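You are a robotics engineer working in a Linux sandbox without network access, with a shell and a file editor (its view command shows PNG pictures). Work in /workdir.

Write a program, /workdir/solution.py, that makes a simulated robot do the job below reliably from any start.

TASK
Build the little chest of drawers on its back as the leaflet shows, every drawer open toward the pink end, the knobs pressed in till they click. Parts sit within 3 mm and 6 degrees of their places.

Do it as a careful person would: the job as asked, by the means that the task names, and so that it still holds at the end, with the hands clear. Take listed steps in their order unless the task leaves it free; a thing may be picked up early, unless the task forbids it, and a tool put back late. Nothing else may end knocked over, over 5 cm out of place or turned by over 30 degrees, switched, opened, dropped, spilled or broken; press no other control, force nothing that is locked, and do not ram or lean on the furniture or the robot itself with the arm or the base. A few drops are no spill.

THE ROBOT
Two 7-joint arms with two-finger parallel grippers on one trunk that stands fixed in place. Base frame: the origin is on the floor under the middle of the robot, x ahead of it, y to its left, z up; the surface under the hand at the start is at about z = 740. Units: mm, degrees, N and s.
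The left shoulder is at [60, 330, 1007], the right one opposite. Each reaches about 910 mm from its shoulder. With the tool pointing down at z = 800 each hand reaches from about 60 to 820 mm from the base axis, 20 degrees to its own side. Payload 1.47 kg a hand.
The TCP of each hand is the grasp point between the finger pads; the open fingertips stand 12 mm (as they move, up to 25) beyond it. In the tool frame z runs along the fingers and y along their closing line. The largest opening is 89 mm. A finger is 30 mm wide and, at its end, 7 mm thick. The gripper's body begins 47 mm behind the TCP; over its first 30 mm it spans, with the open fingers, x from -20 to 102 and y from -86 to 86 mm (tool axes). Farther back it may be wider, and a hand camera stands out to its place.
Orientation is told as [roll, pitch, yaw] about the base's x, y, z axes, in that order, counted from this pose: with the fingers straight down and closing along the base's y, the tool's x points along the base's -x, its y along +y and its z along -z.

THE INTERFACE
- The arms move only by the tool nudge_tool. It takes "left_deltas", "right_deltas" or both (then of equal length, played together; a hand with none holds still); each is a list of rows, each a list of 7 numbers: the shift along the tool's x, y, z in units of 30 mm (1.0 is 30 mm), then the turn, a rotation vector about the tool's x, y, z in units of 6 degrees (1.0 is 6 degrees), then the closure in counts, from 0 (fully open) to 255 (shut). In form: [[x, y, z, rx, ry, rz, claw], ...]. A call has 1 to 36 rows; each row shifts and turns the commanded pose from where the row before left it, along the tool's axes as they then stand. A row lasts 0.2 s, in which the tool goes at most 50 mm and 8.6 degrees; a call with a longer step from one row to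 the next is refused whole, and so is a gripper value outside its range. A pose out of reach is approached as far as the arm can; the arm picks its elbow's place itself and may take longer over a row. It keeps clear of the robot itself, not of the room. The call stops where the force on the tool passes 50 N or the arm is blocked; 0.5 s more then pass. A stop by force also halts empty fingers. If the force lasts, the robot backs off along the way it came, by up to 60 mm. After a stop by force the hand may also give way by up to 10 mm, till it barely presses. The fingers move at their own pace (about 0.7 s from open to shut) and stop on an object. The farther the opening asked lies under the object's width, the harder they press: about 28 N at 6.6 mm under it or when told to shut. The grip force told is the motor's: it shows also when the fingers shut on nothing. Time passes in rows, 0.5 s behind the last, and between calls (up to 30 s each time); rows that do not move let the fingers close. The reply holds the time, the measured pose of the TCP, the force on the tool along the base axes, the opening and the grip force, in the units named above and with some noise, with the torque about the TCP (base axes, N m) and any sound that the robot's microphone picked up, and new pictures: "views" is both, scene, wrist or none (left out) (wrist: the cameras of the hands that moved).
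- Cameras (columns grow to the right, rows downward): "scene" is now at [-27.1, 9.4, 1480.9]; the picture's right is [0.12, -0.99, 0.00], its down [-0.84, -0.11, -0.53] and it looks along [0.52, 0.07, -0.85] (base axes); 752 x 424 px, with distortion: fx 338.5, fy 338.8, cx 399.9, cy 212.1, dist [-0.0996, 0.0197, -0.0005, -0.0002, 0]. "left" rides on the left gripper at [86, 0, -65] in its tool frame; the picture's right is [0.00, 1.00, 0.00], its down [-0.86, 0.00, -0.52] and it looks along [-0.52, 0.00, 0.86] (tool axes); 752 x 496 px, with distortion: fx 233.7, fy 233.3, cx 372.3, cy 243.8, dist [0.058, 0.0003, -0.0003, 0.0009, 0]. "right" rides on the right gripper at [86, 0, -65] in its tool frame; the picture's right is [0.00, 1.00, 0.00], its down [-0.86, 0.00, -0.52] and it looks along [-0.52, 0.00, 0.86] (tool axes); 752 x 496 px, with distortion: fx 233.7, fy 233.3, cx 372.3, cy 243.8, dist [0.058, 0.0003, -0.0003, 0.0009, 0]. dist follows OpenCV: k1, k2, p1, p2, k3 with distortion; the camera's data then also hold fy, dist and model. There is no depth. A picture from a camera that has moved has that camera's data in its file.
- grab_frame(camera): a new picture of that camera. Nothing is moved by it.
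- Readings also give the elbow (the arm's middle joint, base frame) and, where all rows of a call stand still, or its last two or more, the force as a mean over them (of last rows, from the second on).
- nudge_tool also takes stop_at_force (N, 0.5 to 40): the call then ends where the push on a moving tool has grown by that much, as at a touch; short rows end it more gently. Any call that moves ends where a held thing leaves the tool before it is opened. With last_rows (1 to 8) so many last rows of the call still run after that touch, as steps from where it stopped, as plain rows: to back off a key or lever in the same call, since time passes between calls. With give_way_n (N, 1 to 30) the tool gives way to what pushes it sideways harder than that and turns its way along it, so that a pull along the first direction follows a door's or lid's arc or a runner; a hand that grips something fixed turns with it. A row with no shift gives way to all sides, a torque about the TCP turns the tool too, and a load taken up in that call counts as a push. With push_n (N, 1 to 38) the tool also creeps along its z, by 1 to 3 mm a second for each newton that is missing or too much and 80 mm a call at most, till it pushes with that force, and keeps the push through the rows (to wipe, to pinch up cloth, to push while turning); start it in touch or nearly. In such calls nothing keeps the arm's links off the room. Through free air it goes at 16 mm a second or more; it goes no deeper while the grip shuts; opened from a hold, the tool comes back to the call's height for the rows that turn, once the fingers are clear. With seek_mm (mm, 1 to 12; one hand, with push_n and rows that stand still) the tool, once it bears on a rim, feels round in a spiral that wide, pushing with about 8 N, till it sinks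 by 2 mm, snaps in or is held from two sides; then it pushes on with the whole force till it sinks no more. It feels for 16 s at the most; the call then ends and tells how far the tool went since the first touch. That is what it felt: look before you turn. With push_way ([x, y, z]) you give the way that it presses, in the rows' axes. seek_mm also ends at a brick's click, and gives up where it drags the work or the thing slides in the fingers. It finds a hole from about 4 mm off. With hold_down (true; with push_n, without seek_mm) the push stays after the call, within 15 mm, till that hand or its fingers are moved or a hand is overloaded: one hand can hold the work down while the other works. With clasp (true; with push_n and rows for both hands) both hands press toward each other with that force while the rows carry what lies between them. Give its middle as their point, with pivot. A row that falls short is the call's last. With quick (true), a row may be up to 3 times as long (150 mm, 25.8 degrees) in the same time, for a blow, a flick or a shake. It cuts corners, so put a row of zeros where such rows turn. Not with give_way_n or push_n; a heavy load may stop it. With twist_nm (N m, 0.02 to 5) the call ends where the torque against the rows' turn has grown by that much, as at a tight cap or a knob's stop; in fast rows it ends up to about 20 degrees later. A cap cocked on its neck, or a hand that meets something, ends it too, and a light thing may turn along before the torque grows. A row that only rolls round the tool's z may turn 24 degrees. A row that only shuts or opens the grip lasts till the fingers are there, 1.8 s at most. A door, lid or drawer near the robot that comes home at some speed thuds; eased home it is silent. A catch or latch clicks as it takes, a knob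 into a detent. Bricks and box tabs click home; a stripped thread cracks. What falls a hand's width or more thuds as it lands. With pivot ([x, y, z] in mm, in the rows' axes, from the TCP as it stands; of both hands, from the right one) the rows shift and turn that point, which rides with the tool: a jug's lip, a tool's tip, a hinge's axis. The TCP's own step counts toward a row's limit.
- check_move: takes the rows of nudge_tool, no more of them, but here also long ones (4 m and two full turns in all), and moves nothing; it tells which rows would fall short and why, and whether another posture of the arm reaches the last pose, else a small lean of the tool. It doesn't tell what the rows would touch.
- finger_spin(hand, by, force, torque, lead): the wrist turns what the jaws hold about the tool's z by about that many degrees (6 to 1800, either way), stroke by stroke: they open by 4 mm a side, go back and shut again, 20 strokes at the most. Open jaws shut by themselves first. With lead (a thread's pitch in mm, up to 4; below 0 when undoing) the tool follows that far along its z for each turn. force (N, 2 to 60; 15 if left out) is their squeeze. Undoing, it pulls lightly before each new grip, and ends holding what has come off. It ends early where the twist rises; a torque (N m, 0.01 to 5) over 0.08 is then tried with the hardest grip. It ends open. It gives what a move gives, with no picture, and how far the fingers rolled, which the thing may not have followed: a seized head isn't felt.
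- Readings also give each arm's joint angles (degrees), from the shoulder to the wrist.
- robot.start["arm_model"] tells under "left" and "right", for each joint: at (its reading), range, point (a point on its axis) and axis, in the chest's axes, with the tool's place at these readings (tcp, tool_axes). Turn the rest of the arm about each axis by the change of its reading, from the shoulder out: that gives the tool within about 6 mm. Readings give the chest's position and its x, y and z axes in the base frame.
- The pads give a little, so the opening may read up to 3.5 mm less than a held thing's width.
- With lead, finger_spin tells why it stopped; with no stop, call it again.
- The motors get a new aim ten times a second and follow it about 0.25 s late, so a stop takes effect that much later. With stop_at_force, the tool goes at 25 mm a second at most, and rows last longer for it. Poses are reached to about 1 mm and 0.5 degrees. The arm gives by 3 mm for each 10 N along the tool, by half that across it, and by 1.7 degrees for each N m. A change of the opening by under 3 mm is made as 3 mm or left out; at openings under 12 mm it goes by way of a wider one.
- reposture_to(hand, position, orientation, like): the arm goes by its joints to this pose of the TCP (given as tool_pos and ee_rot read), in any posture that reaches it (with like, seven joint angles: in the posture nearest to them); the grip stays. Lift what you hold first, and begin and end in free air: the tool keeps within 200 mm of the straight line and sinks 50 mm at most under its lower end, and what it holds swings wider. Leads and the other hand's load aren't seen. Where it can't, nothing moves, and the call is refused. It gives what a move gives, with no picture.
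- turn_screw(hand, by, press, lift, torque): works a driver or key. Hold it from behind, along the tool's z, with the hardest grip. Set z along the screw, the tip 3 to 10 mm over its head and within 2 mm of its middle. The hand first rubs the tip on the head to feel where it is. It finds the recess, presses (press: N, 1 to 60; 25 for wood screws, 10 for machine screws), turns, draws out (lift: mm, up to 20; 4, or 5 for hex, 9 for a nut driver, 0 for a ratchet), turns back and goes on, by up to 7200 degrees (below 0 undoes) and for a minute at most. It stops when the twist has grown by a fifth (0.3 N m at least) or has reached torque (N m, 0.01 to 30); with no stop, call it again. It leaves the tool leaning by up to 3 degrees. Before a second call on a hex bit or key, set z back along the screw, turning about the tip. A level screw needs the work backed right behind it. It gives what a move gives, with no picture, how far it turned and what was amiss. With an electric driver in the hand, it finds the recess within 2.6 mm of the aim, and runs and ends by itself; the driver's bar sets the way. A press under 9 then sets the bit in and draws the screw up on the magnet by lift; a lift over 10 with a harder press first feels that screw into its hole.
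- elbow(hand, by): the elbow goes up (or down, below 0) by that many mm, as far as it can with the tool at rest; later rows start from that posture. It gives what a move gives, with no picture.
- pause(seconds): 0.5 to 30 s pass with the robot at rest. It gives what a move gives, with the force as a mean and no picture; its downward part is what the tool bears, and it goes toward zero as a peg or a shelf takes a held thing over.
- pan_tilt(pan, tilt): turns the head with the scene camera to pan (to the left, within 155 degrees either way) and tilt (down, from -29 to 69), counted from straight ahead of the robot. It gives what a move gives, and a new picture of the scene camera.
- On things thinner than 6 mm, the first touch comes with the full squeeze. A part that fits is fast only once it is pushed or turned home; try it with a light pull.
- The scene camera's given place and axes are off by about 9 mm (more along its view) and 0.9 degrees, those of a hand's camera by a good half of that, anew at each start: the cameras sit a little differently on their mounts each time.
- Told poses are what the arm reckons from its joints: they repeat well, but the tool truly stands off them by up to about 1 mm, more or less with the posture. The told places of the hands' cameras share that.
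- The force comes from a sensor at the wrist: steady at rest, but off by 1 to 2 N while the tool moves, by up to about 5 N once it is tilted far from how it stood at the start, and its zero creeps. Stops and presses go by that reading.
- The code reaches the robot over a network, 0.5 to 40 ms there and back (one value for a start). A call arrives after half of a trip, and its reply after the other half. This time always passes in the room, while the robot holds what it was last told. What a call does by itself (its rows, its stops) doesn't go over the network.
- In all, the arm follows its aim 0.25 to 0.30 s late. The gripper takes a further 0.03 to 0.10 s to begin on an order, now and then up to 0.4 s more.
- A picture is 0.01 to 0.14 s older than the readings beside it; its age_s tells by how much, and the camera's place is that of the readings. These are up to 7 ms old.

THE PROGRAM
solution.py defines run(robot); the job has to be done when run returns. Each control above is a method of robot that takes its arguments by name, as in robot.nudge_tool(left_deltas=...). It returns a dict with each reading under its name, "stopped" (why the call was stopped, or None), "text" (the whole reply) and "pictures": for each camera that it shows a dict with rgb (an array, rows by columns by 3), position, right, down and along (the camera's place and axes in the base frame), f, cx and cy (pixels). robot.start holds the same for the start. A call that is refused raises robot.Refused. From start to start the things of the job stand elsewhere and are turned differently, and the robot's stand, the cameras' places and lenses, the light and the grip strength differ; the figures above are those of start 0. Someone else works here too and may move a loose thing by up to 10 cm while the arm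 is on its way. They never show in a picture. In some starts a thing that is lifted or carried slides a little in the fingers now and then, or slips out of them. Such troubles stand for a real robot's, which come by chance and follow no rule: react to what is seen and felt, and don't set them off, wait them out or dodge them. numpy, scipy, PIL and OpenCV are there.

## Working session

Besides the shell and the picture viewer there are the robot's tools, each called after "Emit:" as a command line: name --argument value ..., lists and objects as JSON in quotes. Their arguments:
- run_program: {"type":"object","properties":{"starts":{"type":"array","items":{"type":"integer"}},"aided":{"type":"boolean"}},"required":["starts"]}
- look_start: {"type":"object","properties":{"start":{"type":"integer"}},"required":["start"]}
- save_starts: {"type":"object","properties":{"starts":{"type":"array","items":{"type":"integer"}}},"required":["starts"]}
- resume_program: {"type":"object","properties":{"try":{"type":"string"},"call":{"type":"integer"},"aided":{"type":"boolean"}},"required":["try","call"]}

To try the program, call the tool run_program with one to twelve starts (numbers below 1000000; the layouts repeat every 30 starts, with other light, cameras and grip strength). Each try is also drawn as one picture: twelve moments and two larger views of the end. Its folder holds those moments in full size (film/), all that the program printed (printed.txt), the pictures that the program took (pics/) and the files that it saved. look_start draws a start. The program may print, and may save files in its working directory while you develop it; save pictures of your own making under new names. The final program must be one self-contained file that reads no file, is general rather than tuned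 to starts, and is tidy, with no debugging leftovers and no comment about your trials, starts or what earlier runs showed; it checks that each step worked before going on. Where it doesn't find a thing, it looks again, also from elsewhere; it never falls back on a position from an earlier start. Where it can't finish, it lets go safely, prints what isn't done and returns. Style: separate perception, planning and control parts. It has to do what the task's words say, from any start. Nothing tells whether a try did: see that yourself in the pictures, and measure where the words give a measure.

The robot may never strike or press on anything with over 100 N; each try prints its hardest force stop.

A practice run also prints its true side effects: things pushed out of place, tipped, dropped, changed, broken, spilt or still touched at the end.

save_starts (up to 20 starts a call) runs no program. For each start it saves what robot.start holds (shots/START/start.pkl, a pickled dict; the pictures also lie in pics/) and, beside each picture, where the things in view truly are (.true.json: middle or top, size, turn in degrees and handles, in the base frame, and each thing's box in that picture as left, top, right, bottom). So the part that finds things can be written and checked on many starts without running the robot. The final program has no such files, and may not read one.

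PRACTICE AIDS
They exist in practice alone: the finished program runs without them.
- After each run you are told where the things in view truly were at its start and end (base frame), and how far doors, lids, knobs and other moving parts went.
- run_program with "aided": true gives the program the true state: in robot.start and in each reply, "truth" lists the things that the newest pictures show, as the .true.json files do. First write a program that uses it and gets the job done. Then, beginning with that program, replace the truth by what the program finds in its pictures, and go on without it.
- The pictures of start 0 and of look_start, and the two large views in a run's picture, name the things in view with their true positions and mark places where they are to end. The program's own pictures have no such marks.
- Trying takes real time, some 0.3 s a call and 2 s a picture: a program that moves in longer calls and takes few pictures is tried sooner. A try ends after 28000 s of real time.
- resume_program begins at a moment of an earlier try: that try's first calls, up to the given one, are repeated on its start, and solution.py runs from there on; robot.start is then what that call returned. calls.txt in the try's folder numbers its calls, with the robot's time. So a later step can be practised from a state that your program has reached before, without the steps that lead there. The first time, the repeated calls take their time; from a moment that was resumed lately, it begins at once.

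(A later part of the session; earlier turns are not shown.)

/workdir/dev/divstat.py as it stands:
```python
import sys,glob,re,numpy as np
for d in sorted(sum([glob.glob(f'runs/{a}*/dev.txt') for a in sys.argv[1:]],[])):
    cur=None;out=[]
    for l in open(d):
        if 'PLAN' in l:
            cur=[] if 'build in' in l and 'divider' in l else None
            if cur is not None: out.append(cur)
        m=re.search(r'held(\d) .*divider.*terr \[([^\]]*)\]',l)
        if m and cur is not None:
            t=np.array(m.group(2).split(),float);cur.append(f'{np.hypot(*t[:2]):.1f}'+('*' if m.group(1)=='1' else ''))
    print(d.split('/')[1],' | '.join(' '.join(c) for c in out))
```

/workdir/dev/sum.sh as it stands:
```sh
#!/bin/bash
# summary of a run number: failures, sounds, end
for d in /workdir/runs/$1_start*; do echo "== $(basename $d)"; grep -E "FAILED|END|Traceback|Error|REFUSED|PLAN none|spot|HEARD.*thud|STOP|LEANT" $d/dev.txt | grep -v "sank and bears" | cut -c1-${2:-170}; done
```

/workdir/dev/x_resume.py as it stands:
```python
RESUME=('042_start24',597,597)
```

```bash
cd /workdir && dev/sum.sh 045 150; python3 dev/divstat.py 045; wc -l src/*.py
```

```text
== 045_start0
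 297  522s cpu  96 p72  REFUSED  it found no way there; nothing moved [0.7, 1.3, 35.3, 109.8, 12.0, 60.3, -30.9] [ -67.  -20.   88.  126.   25.   57. 
 456  804s cpu 156 p107 PLAN set down knob [497.58 -49.   747.  ] left g9 c9.8 spot [ 285. -215.  747.]
 503  889s cpu 178 p115 PLAN set down knob [ 579.76 -210.4   747.  ] right g33 c16.1 spot [285. -65. 747.]
 558  995s cpu 185 p125 END ['rack', 'strip']
== 045_start1
 500  869s cpu 134 p106 PLAN set down knob [633.98 119.06 747.  ] left g5 c11.8 spot [ 335. -190.  747.]
 554  950s cpu 138 p116 END ['rack', 'strip']
== 045_start2
 475  817s cpu 122 p108 PLAN set down knob [ 795.22 -196.24  747.  ] right g6 c9.9 spot [ 435. -115.  747.]
 521  898s cpu 132 p116 PLAN set down knob [725.38 -64.02 747.  ] right g51 c22.7 spot [ 435. -115.  747.]
 581 1003s cpu 136 p126 END ['rack', 'strip']
== 045_start20
 235  399s cpu  72 p63  FAILED the pink drawer is not where it was
 486  837s cpu 138 p113 REFUSED  it found no way there; nothing moved [17.9, 26.8, 0.8, 83.8, -1.3, 76.5, -6.8] [ 2. 45. 37. 98. 78. 50. 66.] [517. 16
 487  838s cpu 138 p113 REFUSED  it found no way there; nothing moved [17.9, 26.0, 0.9, 75.3, -1.4, 85.8, -6.9] [ 2. 44. 37. 94. 78. 54. 66.] [530. 17
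 488  839s cpu 138 p113 REFUSED  it found no way there; nothing moved [17.9, 27.7, 1.1, 62.8, -1.4, 96.5, -7.0] [ 2. 45. 38. 88. 78. 60. 66.] [ 549.  
 488  839s cpu 138 p113 FAILED the right arm has no free way
 489  840s cpu 141 p113 REFUSED  it found no way there; nothing moved [17.9, 27.7, 1.0, 62.9, -1.4, 96.4, -7.0] [ 3. 42. 34. 87. 76. 63. 71.] [ 543.  
 489  840s cpu 141 p113 REFUSED  it found no way there; nothing moved [17.9, 27.7, 1.0, 62.9, -1.4, 96.4, -7.0] [ 3. 42. 34. 87. 76. 63. 71.] [ 543.  
 490  844s cpu 141 p113 REFUSED  it found no way there; nothing moved [17.9, 27.7, 1.0, 62.9, -1.4, 96.4, -7.0] [ 2. 45. 38. 88. 78. 60. 66.] [ 549.  
 490  844s cpu 141 p113 FAILED the right arm has no free way
 491  844s cpu 144 p113 REFUSED  it found no way there; nothing moved [17.9, 27.7, 1.0, 62.9, -1.4, 96.4, -7.0] [ 3. 42. 34. 87. 76. 63. 71.] [ 543.  
 491  844s cpu 144 p113 REFUSED  it found no way there; nothing moved [17.9, 27.7, 1.0, 62.9, -1.4, 96.4, -7.0] [ 3. 42. 34. 87. 76. 63. 71.] [ 543.  
 492  849s cpu 144 p113 REFUSED  it found no way there; nothing moved [17.9, 27.7, 1.0, 62.9, -1.4, 96.4, -7.0] [ 2. 45. 38. 88. 78. 60. 66.] [ 549.  
 492  849s cpu 144 p113 FAILED the right arm has no free way
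 493  850s cpu 148 p113 REFUSED  it found no way there; nothing moved [17.9, 27.7, 1.0, 62.9, -1.4, 96.4, -7.0] [ 3. 42. 34. 87. 76. 63. 71.] [ 543.  
 493  850s cpu 148 p113 REFUSED  it found no way there; nothing moved [17.9, 27.7, 1.0, 62.9, -1.4, 96.4, -7.0] [ 3. 42. 34. 87. 76. 63. 71.] [ 543.  
 494  854s cpu 148 p113 REFUSED  it found no way there; nothing moved [17.9, 27.7, 1.0, 62.9, -1.4, 96.4, -7.0] [ 2. 45. 38. 88. 78. 60. 66.] [ 549.  
 494  854s cpu 148 p113 FAILED the right arm has no free way
 495  854s cpu 151 p113 REFUSED  it found no way there; nothing moved [17.9, 27.7, 1.0, 62.9, -1.4, 96.4, -7.0] [ 3. 42. 34. 87. 76. 63. 71.] [ 543.  
 495  854s cpu 151 p113 REFUSED  it found no way there; nothing moved [17.9, 27.7, 1.0, 62.9, -1.4, 96.4, -7.0] [ 3. 42. 34. 87. 76. 63. 71.] [ 543.  
 496  859s cpu 151 p113 REFUSED  it found no way there; nothing moved [17.9, 27.7, 1.0, 62.9, -1.4, 96.4, -7.0] [ 2. 45. 38. 88. 78. 60. 66.] [ 549.  
 496  859s cpu 151 p113 FAILED the right arm has no free way
 497  860s cpu 155 p113 REFUSED  it found no way there; nothing moved [17.9, 27.7, 1.0, 62.9, -1.4, 96.4, -7.0] [ 3. 42. 34. 87. 76. 63. 71.] [ 543.  
 497  860s cpu 155 p113 REFUSED  it found no way there; nothing moved [17.9, 27.7, 1.0, 62.9, -1.4, 96.4, -7.0] [ 3. 42. 34. 87. 76. 63. 71.] [ 543.  
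 498  864s cpu 155 p113 REFUSED  it found no way there; nothing moved [17.9, 27.7, 1.0, 62.9, -1.4, 96.4, -7.0] [ 2. 45. 38. 88. 78. 60. 66.] [ 549.  
 498  864s cpu 155 p113 FAILED the right arm has no free way
 499  864s cpu 158 p113 REFUSED  it found no way there; nothing moved [17.9, 27.7, 1.0, 62.9, -1.4, 96.4, -7.0] [ 3. 42. 34. 87. 76. 63. 71.] [ 543.  
 499  864s cpu 158 p113 REFUSED  it found no way there; nothing moved [17.9, 27.7, 1.0, 62.9, -1.4, 96.4, -7.0] [ 3. 42. 34. 87. 76. 63. 71.] [ 543.  
 500  869s cpu 158 p113 REFUSED  it found no way there; nothing moved [17.9, 27.7, 1.0, 62.9, -1.4, 96.4, -7.0] [ 2. 45. 38. 88. 78. 60. 66.] [ 549.  
 500  869s cpu 158 p113 FAILED the right arm has no free way
 501  869s cpu 162 p113 REFUSED  it found no way there; nothing moved [17.9, 27.7, 1.0, 62.9, -1.4, 96.4, -7.0] [ 3. 42. 34. 87. 76. 63. 71.] [ 543.  
 501  869s cpu 162 p113 REFUSED  it found no way there; nothing moved [17.9, 27.7, 1.0, 62.9, -1.4, 96.4, -7.0] [ 3. 42. 34. 87. 76. 63. 71.] [ 543.  
 502  874s cpu 162 p113 REFUSED  it found no way there; nothing moved [17.9, 27.7, 1.0, 62.9, -1.4, 96.4, -7.0] [ 2. 45. 38. 88. 78. 60. 66.] [ 549.  
 502  874s cpu 162 p113 FAILED the right arm has no free way
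 503  874s cpu 165 p113 REFUSED  it found no way there; nothing moved [17.9, 27.7, 1.0, 62.9, -1.4, 96.4, -7.0] [ 3. 42. 34. 87. 76. 63. 71.] [ 543.  
 503  874s cpu 165 p113 REFUSED  it found no way there; nothing moved [17.9, 27.7, 1.0, 62.9, -1.4, 96.4, -7.0] [ 3. 42. 34. 87. 76. 63. 71.] [ 543.  
 504  878s cpu 165 p113 REFUSED  it found no way there; nothing moved [17.9, 27.7, 1.0, 62.9, -1.4, 96.4, -7.0] [ 2. 45. 38. 88. 78. 60. 66.] [ 549.  
 504  878s cpu 165 p113 FAILED the right arm has no free way
 505  879s cpu 168 p113 REFUSED  it found no way there; nothing moved [17.9, 27.7, 1.0, 62.9, -1.4, 96.4, -7.0] [ 3. 42. 34. 87. 76. 63. 71.] [ 543.  
 505  879s cpu 168 p113 REFUSED  it found no way there; nothing moved [17.9, 27.7, 1.0, 62.9, -1.4, 96.4, -7.0] [ 3. 42. 34. 87. 76. 63. 71.] [ 543.  
 506  883s cpu 168 p113 REFUSED  it found no way there; nothing moved [17.9, 27.7, 1.0, 62.9, -1.4, 96.4, -7.0] [ 2. 45. 38. 88. 78. 60. 66.] [ 549.  
 506  883s cpu 169 p113 FAILED the right arm has no free way
 507  884s cpu 172 p113 REFUSED  it found no way there; nothing moved [17.9, 27.7, 1.0, 62.9, -1.4, 96.4, -7.0] [ 3. 42. 34. 87. 76. 63. 71.] [ 543.  
 507  884s cpu 172 p113 REFUSED  it found no way there; nothing moved [17.9, 27.7, 1.0, 62.9, -1.4, 96.4, -7.0] [ 3. 42. 34. 87. 76. 63. 71.] [ 543.  
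 508  888s cpu 172 p113 REFUSED  it found no way there; nothing moved [17.9, 27.7, 1.0, 62.9, -1.4, 96.4, -7.0] [ 2. 45. 38. 88. 78. 60. 66.] [ 549.  
 508  888s cpu 172 p113 FAILED the right arm has no free way
 509  889s cpu 175 p113 REFUSED  it found no way there; nothing moved [17.9, 27.7, 1.0, 62.9, -1.4, 96.4, -7.0] [ 3. 42. 34. 87. 76. 63. 71.] [ 543.  
 509  889s cpu 175 p113 REFUSED  it found no way there; nothing moved [17.9, 27.7, 1.0, 62.9, -1.4, 96.4, -7.0] [ 3. 42. 34. 87. 76. 63. 71.] [ 543.  
 510  893s cpu 175 p113 REFUSED  it found no way there; nothing moved [17.9, 27.7, 1.0, 62.9, -1.4, 96.4, -7.0] [ 2. 45. 38. 88. 78. 60. 66.] [ 549.  
 510  893s cpu 175 p113 FAILED the right arm has no free way
 511  894s cpu 179 p113 REFUSED  it found no way there; nothing moved [17.9, 27.7, 1.0, 62.9, -1.4, 96.4, -7.0] [ 3. 42. 34. 87. 76. 63. 71.] [ 543.  
 511  894s cpu 179 p113 REFUSED  it found no way there; nothing moved [17.9, 27.7, 1.0, 62.9, -1.4, 96.4, -7.0] [ 3. 42. 34. 87. 76. 63. 71.] [ 543.  
 512  898s cpu 179 p113 REFUSED  it found no way there; nothing moved [17.9, 27.7, 1.0, 62.9, -1.4, 96.4, -7.0] [ 2. 45. 38. 88. 78. 60. 66.] [ 549.  
 512  898s cpu 179 p113 FAILED the right arm has no free way
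 513  899s cpu 182 p113 REFUSED  it found no way there; nothing moved [17.9, 27.7, 1.0, 62.9, -1.4, 96.4, -7.0] [ 3. 42. 34. 87. 76. 63. 71.] [ 543.  
 513  899s cpu 182 p113 REFUSED  it found no way there; nothing moved [17.9, 27.7, 1.0, 62.9, -1.4, 96.4, -7.0] [ 3. 42. 34. 87. 76. 63. 71.] [ 543.  
 514  903s cpu 182 p113 REFUSED  it found no way there; nothing moved [17.9, 27.7, 1.0, 62.9, -1.4, 96.4, -7.0] [ 2. 45. 38. 88. 78. 60. 66.] [ 549.  
 514  903s cpu 182 p113 FAILED the right arm has no free way
 515  904s cpu 186 p113 REFUSED  it found no way there; nothing moved [17.9, 27.7, 1.0, 62.9, -1.4, 96.4, -7.0] [ 3. 42. 34. 87. 76. 63. 71.] [ 543.  
 515  904s cpu 186 p113 REFUSED  it found no way there; nothing moved [17.9, 27.7, 1.0, 62.9, -1.4, 96.4, -7.0] [ 3. 42. 34. 87. 76. 63. 71.] [ 543.  
 516  908s cpu 186 p113 REFUSED  it found no way there; nothing moved [17.9, 27.7, 1.0, 62.9, -1.4, 96.4, -7.0] [ 2. 45. 38. 88. 78. 60. 66.] [ 549.  
 516  908s cpu 186 p113 FAILED the right arm has no free way
 517  908s cpu 189 p113 REFUSED  it found no way there; nothing moved [17.9, 27.7, 1.0, 62.9, -1.4, 96.4, -7.0] [ 3. 42. 34. 87. 76. 63. 71.] [ 543.  
 517  908s cpu 189 p113 REFUSED  it found no way there; nothing moved [17.9, 27.7, 1.0, 62.9, -1.4, 96.4, -7.0] [ 3. 42. 34. 87. 76. 63. 71.] [ 543.  
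 518  913s cpu 189 p113 REFUSED  it found no way there; nothing moved [17.9, 27.7, 1.0, 62.9, -1.4, 96.4, -7.0] [ 2. 45. 38. 88. 78. 60. 66.] [ 549.  
 518  913s cpu 189 p113 FAILED the right arm has no free way
 519  913s cpu 193 p113 REFUSED  it found no way there; nothing moved [17.9, 27.7, 1.0, 62.9, -1.4, 96.4, -7.0] [ 3. 42. 34. 87. 76. 63. 71.] [ 543.  
 519  913s cpu 193 p113 REFUSED  it found no way there; nothing moved [17.9, 27.7, 1.0, 62.9, -1.4, 96.4, -7.0] [ 3. 42. 34. 87. 76. 63. 71.] [ 543.  
 520  917s cpu 193 p113 REFUSED  it found no way there; nothing moved [17.9, 27.7, 1.0, 62.9, -1.4, 96.4, -7.0] [ 2. 45. 38. 88. 78. 60. 66.] [ 549.  
 520  917s cpu 193 p113 FAILED the right arm has no free way
 521  918s cpu 196 p113 REFUSED  it found no way there; nothing moved [17.9, 27.7, 1.0, 62.9, -1.4, 96.4, -7.0] [ 3. 42. 34. 87. 76. 63. 71.] [ 543.  
 521  918s cpu 196 p113 REFUSED  it found no way there; nothing moved [17.9, 27.7, 1.0, 62.9, -1.4, 96.4, -7.0] [ 3. 42. 34. 87. 76. 63. 71.] [ 543.  
 522  922s cpu 196 p113 REFUSED  it found no way there; nothing moved [17.9, 27.7, 1.0, 62.9, -1.4, 96.4, -7.0] [ 2. 45. 38. 88. 78. 60. 66.] [ 549.  
 522  922s cpu 196 p113 FAILED the right arm has no free way
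 523  923s cpu 199 p113 REFUSED  it found no way there; nothing moved [17.9, 27.7, 1.0, 62.9, -1.4, 96.4, -7.0] [ 3. 42. 34. 87. 76. 63. 71.] [ 543.  
 523  923s cpu 199 p113 REFUSED  it found no way there; nothing moved [17.9, 27.7, 1.0, 62.9, -1.4, 96.4, -7.0] [ 3. 42. 34. 87. 76. 63. 71.] [ 543.  
 524  926s cpu 199 p113 REFUSED  it found no way there; nothing moved [17.9, 27.7, 1.0, 62.9, -1.4, 96.4, -7.0] [ 2. 45. 38. 88. 78. 60. 66.] [ 549.  
 524  926s cpu 199 p113 FAILED the right arm has no free way
 525  927s cpu 202 p113 REFUSED  it found no way there; nothing moved [17.9, 27.7, 1.0, 62.9, -1.4, 96.4, -7.0] [ 3. 42. 34. 87. 76. 63. 71.] [ 543.  
 525  927s cpu 202 p113 REFUSED  it found no way there; nothing moved [17.9, 27.7, 1.0, 62.9, -1.4, 96.4, -7.0] [ 3. 42. 34. 87. 76. 63. 71.] [ 543.  
 526  931s cpu 202 p113 REFUSED  it found no way there; nothing moved [17.9, 27.7, 1.0, 62.9, -1.4, 96.4, -7.0] [ 2. 45. 38. 88. 78. 60. 66.] [ 549.  
 526  931s cpu 202 p113 FAILED the right arm has no free way
 538  947s cpu 202 p115 END ['knob', 'knob', 'knob', 'knob', 'knob', 'rack', 'strip']
== 045_start27
 304  513s cpu  79 p72  FAILED the teal drawer is not where it was
 425  751s cpu 127 p99  FAILED the knob is not where it was
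 519  924s cpu 166 p116 PLAN set down knob [ 511.72 -157.98  747.  ] left g45 c15.5 spot [ 285. -140.  747.]
 564 1000s cpu 179 p124 PLAN set down knob [ 573.74 -133.44  747.  ] left g57 c19.0 spot [ 285. -140.  747.]
 618 1085s cpu 183 p135 END ['rack', 'strip']
== 045_start28
 275  455s cpu  70 p66  FAILED the white drawer is not where it was
 459  804s cpu 138 p102 PLAN set down knob [647.24  51.86 747.  ] left g38 c13.3 spot [ 335. -115.  747.]
 509  896s cpu 154 p111 PLAN set down knob [637.48 -76.6  747.  ] right g4 c11.0 spot [ 335. -190.  747.]
 561  986s cpu 168 p120 PLAN set down knob [492.16 223.22 747.  ] left g44 c12.8 spot [ 335. -115.  747.]
 605 1056s cpu 177 p128 PLAN set down knob [585.18 205.66 747.  ] left g4 c10.1 spot [ 335. -190.  747.]
 615 1072s cpu 177 p130 FAILED the fingers met something on their way round the knob
 635 1109s cpu 190 p135 PLAN set down knob [584.58 205.72 747.  ] left g44 c12.7 spot [ 335. -115.  747.]
 690 1200s cpu 194 p145 END ['rack', 'strip']
== 045_start29
== 045_start6
 483  840s cpu 130 p108 PLAN set down knob [ 715.84 -168.34  747.  ] right g40 c13.6 spot [ 335. -190.  747.]
 538  939s cpu 140 p118 PLAN set down knob [480.08 198.62 747.  ] left g3 c9.8 spot [ 335. -190.  747.]
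 597 1038s cpu 144 p128 END ['rack', 'strip']
045_start0 1.1 2.2 2.5 1.6 | 1.8 2.1 | 1.6 1.6
045_start1 1.2 1.1 | 0.5 0.6 | 0.4 0.9
045_start2 0.8 0.4 | 0.4 0.4 | 0.4 0.3
045_start20 0.9 0.9 0.9 0.5 | 0.8 0.9 1.1 | 1.3 0.2
045_start27 0.5 0.7 | 0.3 0.4 | 0.4 0.4
045_start28 0.8 0.7 | 1.1 0.1 | 0.4 0.3
045_start29 
045_start6 0.4 1.2 | 0.7 0.8 | 0.2 0.3
    17 src/00_head.py
   151 src/10_geometry.py
   240 src/20_models.py
    96 src/25_world.py
   251 src/30_pictures.py
    97 src/35_room.py
   205 src/40_parts.py
   122 src/42_fallen.py
   283 src/45_tracking.py
   174 src/50_motion_planning.py
   426 src/60_move_planning.py
   177 src/70_control.py
   168 src/80_job.py
   310 src/85_fitter.py
   108 src/90_job.py
  2825 total
```

```bash
cd /workdir && ls -la runs/045_start29 runs/045_start29/pics | head -50; tail -30 runs/045_start29/dev.txt | cut -c1-250; tail -5 runs/045_start29/calls.txt | cut -c1-300
```

```text
runs/045_start29:
total 1468
drwxr-xr-x  4 agent agent    4096 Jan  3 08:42 .
drwxr-xr-x 94 agent agent    4096 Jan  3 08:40 ..
-rw-r--r--  1 agent agent     583 Jan  1  1970 calls.txt
-rw-r--r--  1 agent agent    2199 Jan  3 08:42 dev.txt
drwxr-xr-x  2 agent agent    4096 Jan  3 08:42 film
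-rw-r--r--  1 agent agent 1312830 Jan  1  1970 film.png
drwxr-xr-x  2 agent agent    4096 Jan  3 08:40 pics
-rw-r--r--  1 agent agent       0 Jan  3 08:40 printed.txt
-rw-r--r--  1 agent agent  160111 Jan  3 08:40 solution.py

runs/045_start29/pics:
total 6728
drwxr-xr-x 2 agent agent   4096 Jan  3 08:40 .
drwxr-xr-x 4 agent agent   4096 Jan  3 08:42 ..
-rw-r--r-- 1 agent agent    271 Jan  1  1970 000_left.json
-rw-r--r-- 1 agent agent 517311 Jan  1  1970 000_left.png
-rw-r--r-- 1 agent agent    270 Jan  1  1970 000_right.json
-rw-r--r-- 1 agent agent 428291 Jan  1  1970 000_right.png
-rw-r--r-- 1 agent agent    274 Jan  1  1970 000_scene.json
-rw-r--r-- 1 agent agent 508063 Jan  1  1970 000_scene.png
-rw-r--r-- 1 agent agent    273 Jan  1  1970 003_scene.json
-rw-r--r-- 1 agent agent 510458 Jan  1  1970 003_scene.png
-rw-r--r-- 1 agent agent    274 Jan  1  1970 005_left.json
-rw-r--r-- 1 agent agent 517350 Jan  1  1970 005_left.png
-rw-r--r-- 1 agent agent    271 Jan  1  1970 008_left.json
-rw-r--r-- 1 agent agent 532254 Jan  1  1970 008_left.png
-rw-r--r-- 1 agent agent    271 Jan  1  1970 012_left.json
-rw-r--r-- 1 agent agent 518549 Jan  1  1970 012_left.png
-rw-r--r-- 1 agent agent    272 Jan  1  1970 014_left.json
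-rw-r--r-- 1 agent agent 517028 Jan  1  1970 014_left.png
-rw-r--r-- 1 agent agent    273 Jan  1  1970 017_left.json
-rw-r--r-- 1 agent agent 571532 Jan  1  1970 017_left.png
-rw-r--r-- 1 agent agent    270 Jan  1  1970 022_right.json
-rw-r--r-- 1 agent agent 417111 Jan  1  1970 022_right.png
-rw-r--r-- 1 agent agent    275 Jan  1  1970 024_right.json
-rw-r--r-- 1 agent agent 447432 Jan  1  1970 024_right.png
-rw-r--r-- 1 agent agent    271 Jan  1  1970 028_right.json
-rw-r--r-- 1 agent agent 418547 Jan  1  1970 028_right.png
-rw-r--r-- 1 agent agent    270 Jan  1  1970 031_right.json
-rw-r--r-- 1 agent agent 434126 Jan  1  1970 031_right.png
-rw-r--r-- 1 agent agent    274 Jan  1  1970 034_right.json
-rw-r--r-- 1 agent agent 455674 Jan  1  1970 034_right.png
  27   47s cpu   7 p13  calibrated 31 [array([ 3.94, -0.71, -2.73,  0.  , -0.52, -0.23]), array([ 0.13, -2.41, -4.62,  0.26,  0.03,  0.02]), array([ 1.45, -1.52, 10.89,  0.22, -0.2 , -0.24])]
  27   47s cpu   7 p13  follow pink drawer True m0.85 d0.2/4.0 terr [-0.83 -0.56  0.  ] -0.4 {0.344}
  27   47s cpu   8 p13  follow pink drawer True m0.80 d0.1/179.8 terr [-0.06 -0.56  0.  ] -0.5 {0.044, 0.126}
  27   47s cpu   8 p13  follow teal drawer True m0.86 d0.9/2.4 terr [0.22 0.59 0.  ] 0.2 {0.021}
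  27   47s cpu   8 p13  follow teal drawer True m0.61 d0.3/178.7 terr [ 0.27 -0.57 -0.  ] -0.3 {0.029, 0.248}
  27   47s cpu   8 p13  follow back True m0.84 d2.2/1.8 terr [-0.72 -0.14  0.  ] -0.2 
  27   47s cpu   9 p13  follow sleeve True m0.80 d9.8/1.5 terr [-0.54 -0.2  -0.  ] 0.5 
  27   47s cpu  10 p13  seek white drawer True [424.94 -20.76 770.  ] up[0. 0. 1.] terr [-0.06 -0.76  0.  ] 0.2
  27   47s cpu  11 p13  seek white drawer True [565.57 -33.75 770.  ] up[0. 0. 1.] terr [-0.43  0.25  0.  ] 0.5
  27   47s cpu  11 p13  follow strip True m0.97 d1.5/0.2  {0.146, 0.105, 0.026}
  27   47s cpu  11 p13  calibrated 51 [array([ 4.01, -0.6 , -2.64,  0.03, -0.53, -0.23]), array([ 0.13, -2.5 , -4.69,  0.24,  0.03,  0.02]), array([ 1.64, -1.74, 11.12,  0.2 , -0.21, -0.24])]
  27   47s cpu  13 p13  follow long divider True m0.54 d1.5/0.4 terr [ 0.22 -0.63 -0.01] -0.0 
  27   47s cpu  13 p13  follow cross divider True m0.64 d2.9/1.3 terr [-0.69 -1.14 -0.02] -0.2 
  27   47s cpu  14 p13  follow cross divider True m0.69 d2.1/2.1 terr [-0.5  -1.01 -0.07] -0.5 
  27   47s cpu  15 p13  seek knob True [633.58  27.76 747.  ] up[1. 0. 0.] terr [-0.42 -0.24  0.  ] 0.0
  27   47s cpu  17 p13  seek knob True [596.76  44.76 747.  ] up[1. 0. 0.] terr [-37.24  16.76   0.  ] 57.0
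  27   47s cpu  18 p13  seek knob True [628.94 -11.82 747.  ] up[1. 0. 0.] terr [-1.06  0.18  0.  ] 2.0
  27   47s cpu  19 p13  seek knob True [606.42 -82.9  747.  ] up[1. 0. 0.] terr [0.42 1.1  0.  ] 0.0
  27   47s cpu  21 p13  seek knob True [595.78 216.86 747.  ] up[1. 0. 0.] terr [-0.22 -0.14  0.  ] 2.0
  27   47s cpu  22 p13  seek knob True [ 714.88 -203.68  747.  ] up[ 1. -0.  0.] terr [-1.12  1.32  0.  ] 6.0
23 40.6 s nudge_tool
24 43.3 s reposture_to
25 44.1 s nudge_tool
26 45.8 s reposture_to
27 46.6 s nudge_tool
```

```bash
cd /workdir && cat src/80_job.py src/90_job.py
```

```text
# ======================================================================================
# Control: getting about and looking
# ======================================================================================


class Scout:
    """Takes the hands from place to place and gathers the pictures that keep the world up to date."""

    def __init__(self, rig, world, motion):
        self.rig, self.world, self.motion, self.tracker = rig, world, motion, Tracker(world)

    def _drive(self, hand, joints, tool=None):
        """Takes the arm by its joints to a posture. Tells whether it found a free way."""
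        for attempt in range(3):
            route = self.motion.route(hand, joints, attempt)
            if route is None:
                continue
            try:
                for stop in route:
                    stopped = hand.reposture(stop, tool if stop is route[-1] else None)
                    if stopped:
                        raise Failed(f"the {hand.side} arm was stopped on its way: {stopped}")
                return True
            except Refused:
                continue
        return False

    def park(self, hand):
        joints = self.motion.parking[hand]
        there = np.abs(hand.joints - joints)[3:].max() < 10 and gap(hand.tool, hand.arm.body(joints)[0][0])[0] < 20
        if not there and not self._drive(hand, joints):
            raise Failed(f"the {hand.side} arm has no free way back")

    def travel(self, hand, tool, then=(), alone=True):
        """Brings the tool to a pose, in a posture that leads straight on to the further poses."""
        joints, _ = self.motion.stance(hand, [tool, *then], hand.opening, hand.cargo)
        if joints is None:
            raise Failed(f"the {hand.side} hand can't get there")
        if alone:
            self.park(self.motion.other(hand))
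        if not self._drive(hand, joints, tool):
            raise Failed(f"the {hand.side} arm has no free way")

    def view(self, hand, point, yaw, height, slant=0.3):
        """A list with a picture of that point; it is empty if the hand can't get there."""
        tool = self.motion.lookout(hand, point, yaw, height, slant)
        if tool is None:
            return []
        self.travel(hand, tool)
        if hand.load is None and hand.opening < WIDEST - 3:
            hand.set_opening(WIDEST)
        return [hand.look()]

    def close_views(self, point, yaws, height, slant=0.3):
        """Pictures by the nearer empty hand; the yaws are counted from looking back toward its shoulder."""
        hand = min(self.rig.hands, key=lambda h: (h.load is not None, np.linalg.norm(h.arm.shoulder - point)))
        away = point - hand.arm.shoulder
        ahead = math.degrees(math.atan2(away[1], away[0])) + 180
        return [picture for yaw in yaws for picture in self.view(hand, point, ahead + yaw, height, slant)]

    def watch(self, hand, board):
        """Brings the hand to where it sees the board in the other hand from the side. Tells whether it got there."""
        hand.set_opening(WIDEST)
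        for leaning in (True, False):
            joints = self.motion.side_view(hand, board, leaning)
            if joints is not None and self._drive(hand, joints):
                return True
        return False

    def overview(self):
        for hand in self.rig.hands:
            self.park(hand)
        return self.rig.overview(5, 54)

    def _measure_room(self, pictures, margin):
        self.world.extent, fixtures = measure_room(pictures)
        if self.world.extent is None:
            raise Failed("the table was not seen")
        self.world.fixtures = fixtures.grown(margin)

    def survey(self):
        """Finds the room and the parts, and calibrates the cameras on the drawers."""
        world, tracker, (left, right) = self.world, self.tracker, self.rig.hands
        first = self.rig.first_pictures()
        self._measure_room(first, 25)
        for hand in self.rig.hands:
            waiting = tool_down(290, hand.arm.shoulder[1] * 0.97, TABLE + 350, math.copysign(90, hand.arm.shoulder[1]))
            joints = self.motion.stance(hand, [waiting])[0]
            self.motion.parking[hand] = hand.joints if joints is None else joints
        scene = self.overview()
        self._measure_room(first + [scene], 25)
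        frame_parts, drawers = world.find("back") + world.find("sleeve"), world.find("drawer")
        coloured = [t for t in drawers if t.colour != "white"]
        for thing in frame_parts + coloured:
            tracker.glimpse(thing, [scene])

        def middle(things):
            table = np.array([np.mean(world.extent[:2]), 0, TABLE])
            return np.mean([t.middle for t in things if not t.lost] or [table], 0)

        back, sleeve, group = middle(frame_parts[:1]), middle(frame_parts[1:]), middle(coloured)
        rack = (rack_spots([scene], world, world.solids().grown(5)) or [sleeve])[0]
        rounds = {left: [((sleeve + rack) / 2, 100, 230), (group + (0, 40, 0), 45, 170), (group + (0, 40, 0), 180, 210),
                         (group + (0, 40, 0), -90, 160), (back, -90, 220)],
                  right: [(group, -90, 170), (group + (200, 0, 0), -40, 220), (group + (60, 0, 0), 180, 210),
                          (group, 90, 160), ((back + group) / 2 + (150, 0, 0), 130, 220)]}
        pictures = [p for hand, views in rounds.items() for view in views for p in self.view(hand, *view)]
        for thing in coloured + world.find("strip"):
            tracker.glimpse(thing, pictures)
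        calibrate_on_holes(pictures + [scene], [t for t in coloured if not t.lost])
        self._measure_room(pictures, 0)
        for thing in coloured + frame_parts + [t for t in drawers if t not in coloured] + world.find("strip"):
            if thing.lost or not tracker.follow(thing, pictures):
                thing.lost = True
                tracker.seek(thing, pictures, [UPRIGHT])
        calibrate_on_holes(pictures + [scene], [t for t in drawers if not t.lost])
        tracker.seek_in_rack(world.loose(*DIVIDERS), pictures)
        for thing in world.find("knob"):
            tracker.seek(thing, pictures, RESTS["knob"][:1])
        world.clutter = Clutter(pictures, world)

    def survey_knobs(self):
        """Looks closely at the knobs and at what lies round them."""
        knobs, pictures = [t for t in self.world.loose("knob") if not t.lost], []
        for yaw in (60, -60):
            looked = []
            for knob in sorted(knobs, key=lambda t: t.middle[1] * yaw):
                if all(np.linalg.norm(knob.middle - point) > 90 for point in looked):
                    looked.append(np.mean([t.middle for t in knobs if np.linalg.norm(t.middle - knob.middle) < 120], 0))
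                    pictures += self.close_views(looked[-1], [yaw], 100)
        for knob in knobs:
            knob.lost = not self.tracker.follow(knob, pictures)
        self.world.clutter.add(pictures, self.world)

    def _stations(self, thing):
        """Where to look for a lost thing: where it was last, where the head sees its like, and all over the table."""
        if thing.pose[2, 3] > 0:
            yield thing.middle
        for _, frame in self.tracker.candidates(thing, [self.overview()], tries=2)[:2]:
            yield apply(frame, thing.shape.middle)
        x0, _, y0, y1 = self.world.extent
        for y, x in itertools.product(np.linspace(y1 - 130, max(y0, -500) + 100, 4), (x0 + 130, x0 + 380)):
            yield np.array([x, y, TABLE])

    def _found_in(self, thing, pictures, near, reach):
        if thing.place is not None:
            return self.tracker.seek(thing, pictures)
        if thing.kind in DIVIDERS and self.world.rack.lost:
            unseen = [t for t in self.world.loose(*DIVIDERS) if t.lost]
            if self.tracker.seek_in_rack(unseen or [thing], pictures):
                return True
        return self.tracker.seek_anyhow(thing, pictures, near, reach)

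    def look_for(self, thing):
        """Finds a lost thing, and makes sure of it from closer by."""
        for point in self._stations(thing):
            pictures = self.close_views(point, (60, -60, 170), 220, 0.6)
            if len(pictures) > 1 and self._found_in(thing, pictures, point, 190):
                closer = self.close_views(thing.middle, (-100, 80), thing.skin[:, 2].max() - TABLE + 110, 0.5)
                if self._found_in(thing, closer + pictures[:2], thing.middle, 30):
                    for other in self.world.loose(*ENTRY) + [self.world.base]:
                        if other is not thing and not other.lost and np.linalg.norm(other.middle - thing.middle) < 170:
                            self.tracker.follow(other, closer + pictures)
                    return
            thing.lost = True
        thing.troubles += 2
        raise Failed(f"the {thing} was not found")

# ======================================================================================
# The job
# ======================================================================================

PATIENCE = 20    # so many failed steps and detours may be spent on one part before it is given up
SETBACKS = Failed, ArithmeticError, ValueError, cv2.error    # a fit may also break down on a hopeless picture


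class Job:
    """Builds the parts in, in the leaflet's order."""

    def __init__(self, robot):
        self.rig, self.world = Rig(robot), World()
        motion = MotionPlanner(self.world, self.rig.hands)
        self.planner, self.scout = MovePlanner(self.world, motion), Scout(self.rig, self.world, motion)
        self.fitter, self.move, self.concern = Fitter(self.scout), None, None

    @property
    def _held(self):
        return self.move.hand.load if self.move else None

    def _plan(self, things):
        """The next move. A part that has given trouble may be in the others' way, so it is tried first."""
        if self._held:
            return self.planner.onward(self._held, self.move.hand, self.move.grip) or \
                self.planner.putting_away(self._held, self.move.hand, self.move.grip)
        known = [t for t in things if not t.lost]
        return self.planner.next_move([t for t in known if 0 < t.troubles < 3]) or self.planner.next_move(known)

    def _step(self, things):
        """One search or one move. `concern` is the thing that a failure counts against."""
        missing = [t for t in things if t.lost and (t.troubles < 3 or all(other.lost for other in things))]
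        if self.world.base.lost:
            self.concern = self.world.base
            self.scout.look_for(self.concern)
        elif missing and not self._held:
            self.concern = missing[0]
            self.scout.look_for(self.concern)
            self.fitter.adopt(self.concern)
        else:
            self.concern = self._held or min((t for t in things if not t.lost), key=lambda t: t.troubles)
            move = self._plan(things)
            if move is None:
                self.concern.lost = not self._held
                self.concern.troubles += 2
                raise Failed(f"no hand can bring the {self.concern} to its place")
            self.move, self.concern = move, move.thing
            self.fitter.carry_out(move)

    def _stage(self, kind):
        """Builds in all parts of one kind and inspects the chest. Tells whether that is done."""
        kinds = ["knob"] if kind == "knob" else list(ENTRY)
        while self.world.base.troubles < PATIENCE and (not self._held or self._held.troubles < PATIENCE):
            earliest = next((parts for parts in map(self.world.loose, ENTRY) if parts), [])
            pending = earliest if earliest and list(ENTRY).index(earliest[0].kind) <= list(ENTRY).index(kind) else []
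            things = [t for t in pending if t.troubles < PATIENCE]
            if pending and not things:
                return False
            try:
                if things or self.world.base.lost:
                    self._step(things)
                else:
                    self.concern = self.world.base
                    self.fitter.inspect(*kinds)
                    return True
            except SETBACKS:
                self.concern.troubles += 1
                if self.move:
                    self.fitter.withdraw(self.move)
        return False

    def build(self):
        """Tells whether the chest is complete."""
        self.scout.survey()
        for kind in ENTRY:
            if kind == "knob":
                self.scout.survey_knobs()
            if not self._stage(kind):
                return False
        return True

    def clear_away(self):
        """Sets down what is still held, and takes the hands away."""
        move = self._held and self.planner.putting_away(self._held, self.move.hand, self.move.grip)
        if move:
            with contextlib.suppress(*SETBACKS):
                self.fitter.set_down(move)
        if self._held:
            self.fitter.leave_below(self.move)
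        for hand in self.scout.motion.parking:
            self.scout.park(hand)


def run(robot):
    job, complete = Job(robot), False
    try:
        complete = job.build()
    except SETBACKS as failure:
        print("Stopped:", failure)
    try:
        job.clear_away()
    except SETBACKS as failure:
        print("The hands may not be clear:", failure)
    if complete:
        print("The chest is built.")
    else:
        print("Not built in:", ", ".join(str(t) for t in job.world.loose(*ENTRY)) or "nothing, but the last check failed")
```

```bash
cd /workdir && cat src/35_room.py; free -m; cat dev/mk.sh; cat dev/tmp_t1.py | head -3 | cut -c1-600
```

```text
# ======================================================================================
# Perception: the room
# ======================================================================================

LEAFLET_LEAN, LEAFLET_LENGTH = 29.0, 345.0
CLUTTER_HEIGHT = 42.0


class Grid:
    """Square cells over the table, indexed [x, y]."""

    def __init__(self, cell, x=(160.0, 1000.0), y=(-640.0, 680.0)):
        self.cell, self.origin = cell, np.array([x[0], y[0]])
        self.xs, self.ys = np.arange(x[0], x[1] + cell / 2, cell), np.arange(y[0], y[1] + cell / 2, cell)

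    @staticmethod
    def around(centre, reach, cell):
        reach = math.ceil(reach / cell) * cell
        return Grid(cell, (centre[0] - reach, centre[0] + reach), (centre[1] - reach, centre[1] + reach))

    def at(self, height):
        return np.stack([*np.meshgrid(self.xs, self.ys, indexing="ij"), np.full((len(self.xs), len(self.ys)), height)], -1)


def tally(pictures, points, paints, boxes):
    """For each point: in how many pictures it has one of the paints, and how many have it in open view."""
    results = [p.witness(points, paints, p.open_pixels(boxes)) for p in pictures]
    return np.sum(results, 0)


def leaflet_over(cells):
    """A box for a leaning card, from the points of the table that it hides. Their near edge is its foot."""
    front = np.array([min(cells[cells[:, 1] == y], key=lambda cell: cell[0]) for y in np.unique(cells[:, 1])])
    front = front[front[:, 0] < front[:, 0].min() + 45]
    slope = np.clip(stats.theilslopes(front[:, 0], front[:, 1])[0], -0.15, 0.15) if len(front) > 1 else 0
    frame = flat_pose(0, 0, TABLE, -math.degrees(math.atan(slope)))
    depths, sides, _ = apply(inverse(frame), cells).T
    sides = sides[depths < depths.min() + 20]
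    card = Boxes.spanning((0, 400, sides.min() - 5, sides.max() + 5, -100, LEAFLET_LENGTH))
    return card.moved(frame @ shift(x=depths.min() - 8) @ turn(y=LEAFLET_LEAN))


def measure_room(pictures):
    """The table's extent (x0, x1, y0, y1), and boxes for the walls and the leaflets that stand on it."""
    grid = Grid(4.0)
    points = grid.at(TABLE)
    bare = ndimage.binary_opening(tally(pictures, points, ["table"], Boxes())[0] > 0.9, np.ones((3, 3)))
    xs, ys = grid.xs[bare.sum(1) > 25], grid.ys[bare.sum(0) > 25]
    if not len(xs) or not len(ys):
        return None, Boxes()
    extent = xs[0], xs[-1], ys[0], ys[-1]
    fixtures = Boxes.spanning((-600, 1500, ys[-1], ys[-1] + 300, 0, 2500), (xs[-1], xs[-1] + 300, -1500, 1500, 0, 2500))
    paper = (tally(pictures, points, ["white"], Boxes())[0] > 0.9) & ~bare
    paper = ndimage.binary_fill_holes(ndimage.binary_closing(paper, np.ones((3, 3)))) & ~bare
    paper &= (points[..., 0] > xs[0] + 100) & (points[..., 0] < xs[-1] - 20) & (points[..., 1] < ys[-1] - 20)
    labels, count = ndimage.label(ndimage.binary_opening(paper, np.ones((15, 30))))
    for label in range(1, count + 1):
        fixtures += leaflet_over(points[ndimage.binary_dilation(labels == label, iterations=4, mask=paper)])
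    return extent, fixtures


class Clutter:
    """Whatever else stands on the table, as a field of distances. Space is free where bare table shows through it."""

    def __init__(self, pictures, world):
        self.grid, self.views = Grid(2.0), []
        self.add(pictures, world)

    def add(self, pictures, world):
        """Takes in more pictures; they have to show the things where the world now has them."""
        known = world.solids().grown(2.5)
        self.views += [(p, p.open_pixels(known)) for p in pictures]
        points = self.grid.at(TABLE)

        def counts(places):
            return np.sum([p.witness(places, ["table"], mask) for p, mask in self.views], 0)

        bare, seen = counts(points)
        filled = (bare < 0.6) & (seen > 0.9) & world.on_table(points) & (world.fixtures.distance(
            points.reshape(-1, 3)).reshape(bare.shape) > 0)
        filled = ndimage.binary_opening(filled, np.ones((3, 3)))
        levels = np.arange(0, CLUTTER_HEIGHT + 30, self.grid.cell)
        solid = np.zeros(filled.shape + levels.shape, bool)
        for k, level in enumerate(levels[levels <= CLUTTER_HEIGHT]):
            if filled.any():
                filled[filled] = counts(points[filled] + level * UP)[0] < 0.6
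            solid[:, :, k] = filled
        solid[0, 0, 0] = True
        outside, inside = (ndimage.distance_transform_edt(mask) for mask in (~solid, solid))
        self.field = (self.grid.cell * np.where(solid, 0.5 - inside, outside - 0.5)).astype(np.float32)

    def distance(self, points):
        cells = (points - (*self.grid.origin, TABLE)) / self.grid.cell
        inside = np.clip(cells, 0, np.array(self.field.shape) - 1)
        return (ndimage.map_coordinates(self.field, inside.T, order=1)
                + np.maximum(cells[:, 2] - inside[:, 2], 0) * self.grid.cell * 0.8)
               total        used        free      shared  buff/cache   available
Mem:            3984         345        3452          13         414        3639
Swap:              0           0           0
#!/bin/bash
# dev build; mk.sh [run key] builds for resuming there and prints the call to resume at
cd /workdir
if [ -n "$1" ]; then
c=$(python3 -c "
import pickle
t=pickle.load(open('runs/$1/state.pkl','rb'))['states'][$2]['readings']['time_s']
print(min((abs(float(l.split()[1])-t),int(l.split()[0])) for l in open('runs/$1/calls.txt') if l.split()[0].isdigit())[1])")
echo "RESUME=('$1',$2,$c)" > dev/x_resume.py; echo call $c; ./build.sh dev/x_resume.py dev/x_common.py dev/x_log.py "${@:3}"; else ./build.sh dev/x_common.py dev/x_log.py "${@:3}"; fi
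exec(open('/workdir/dev/pv.py').read().split("if __name__")[0]+"class FR:"+open('/workdir/dev/pv.py').read().split("class FR:")[1])
for run,i in (('018_start4',25),('023_start4',7),('023_start4',25)):
    P,w,mo,pl=offline(run,i)
```

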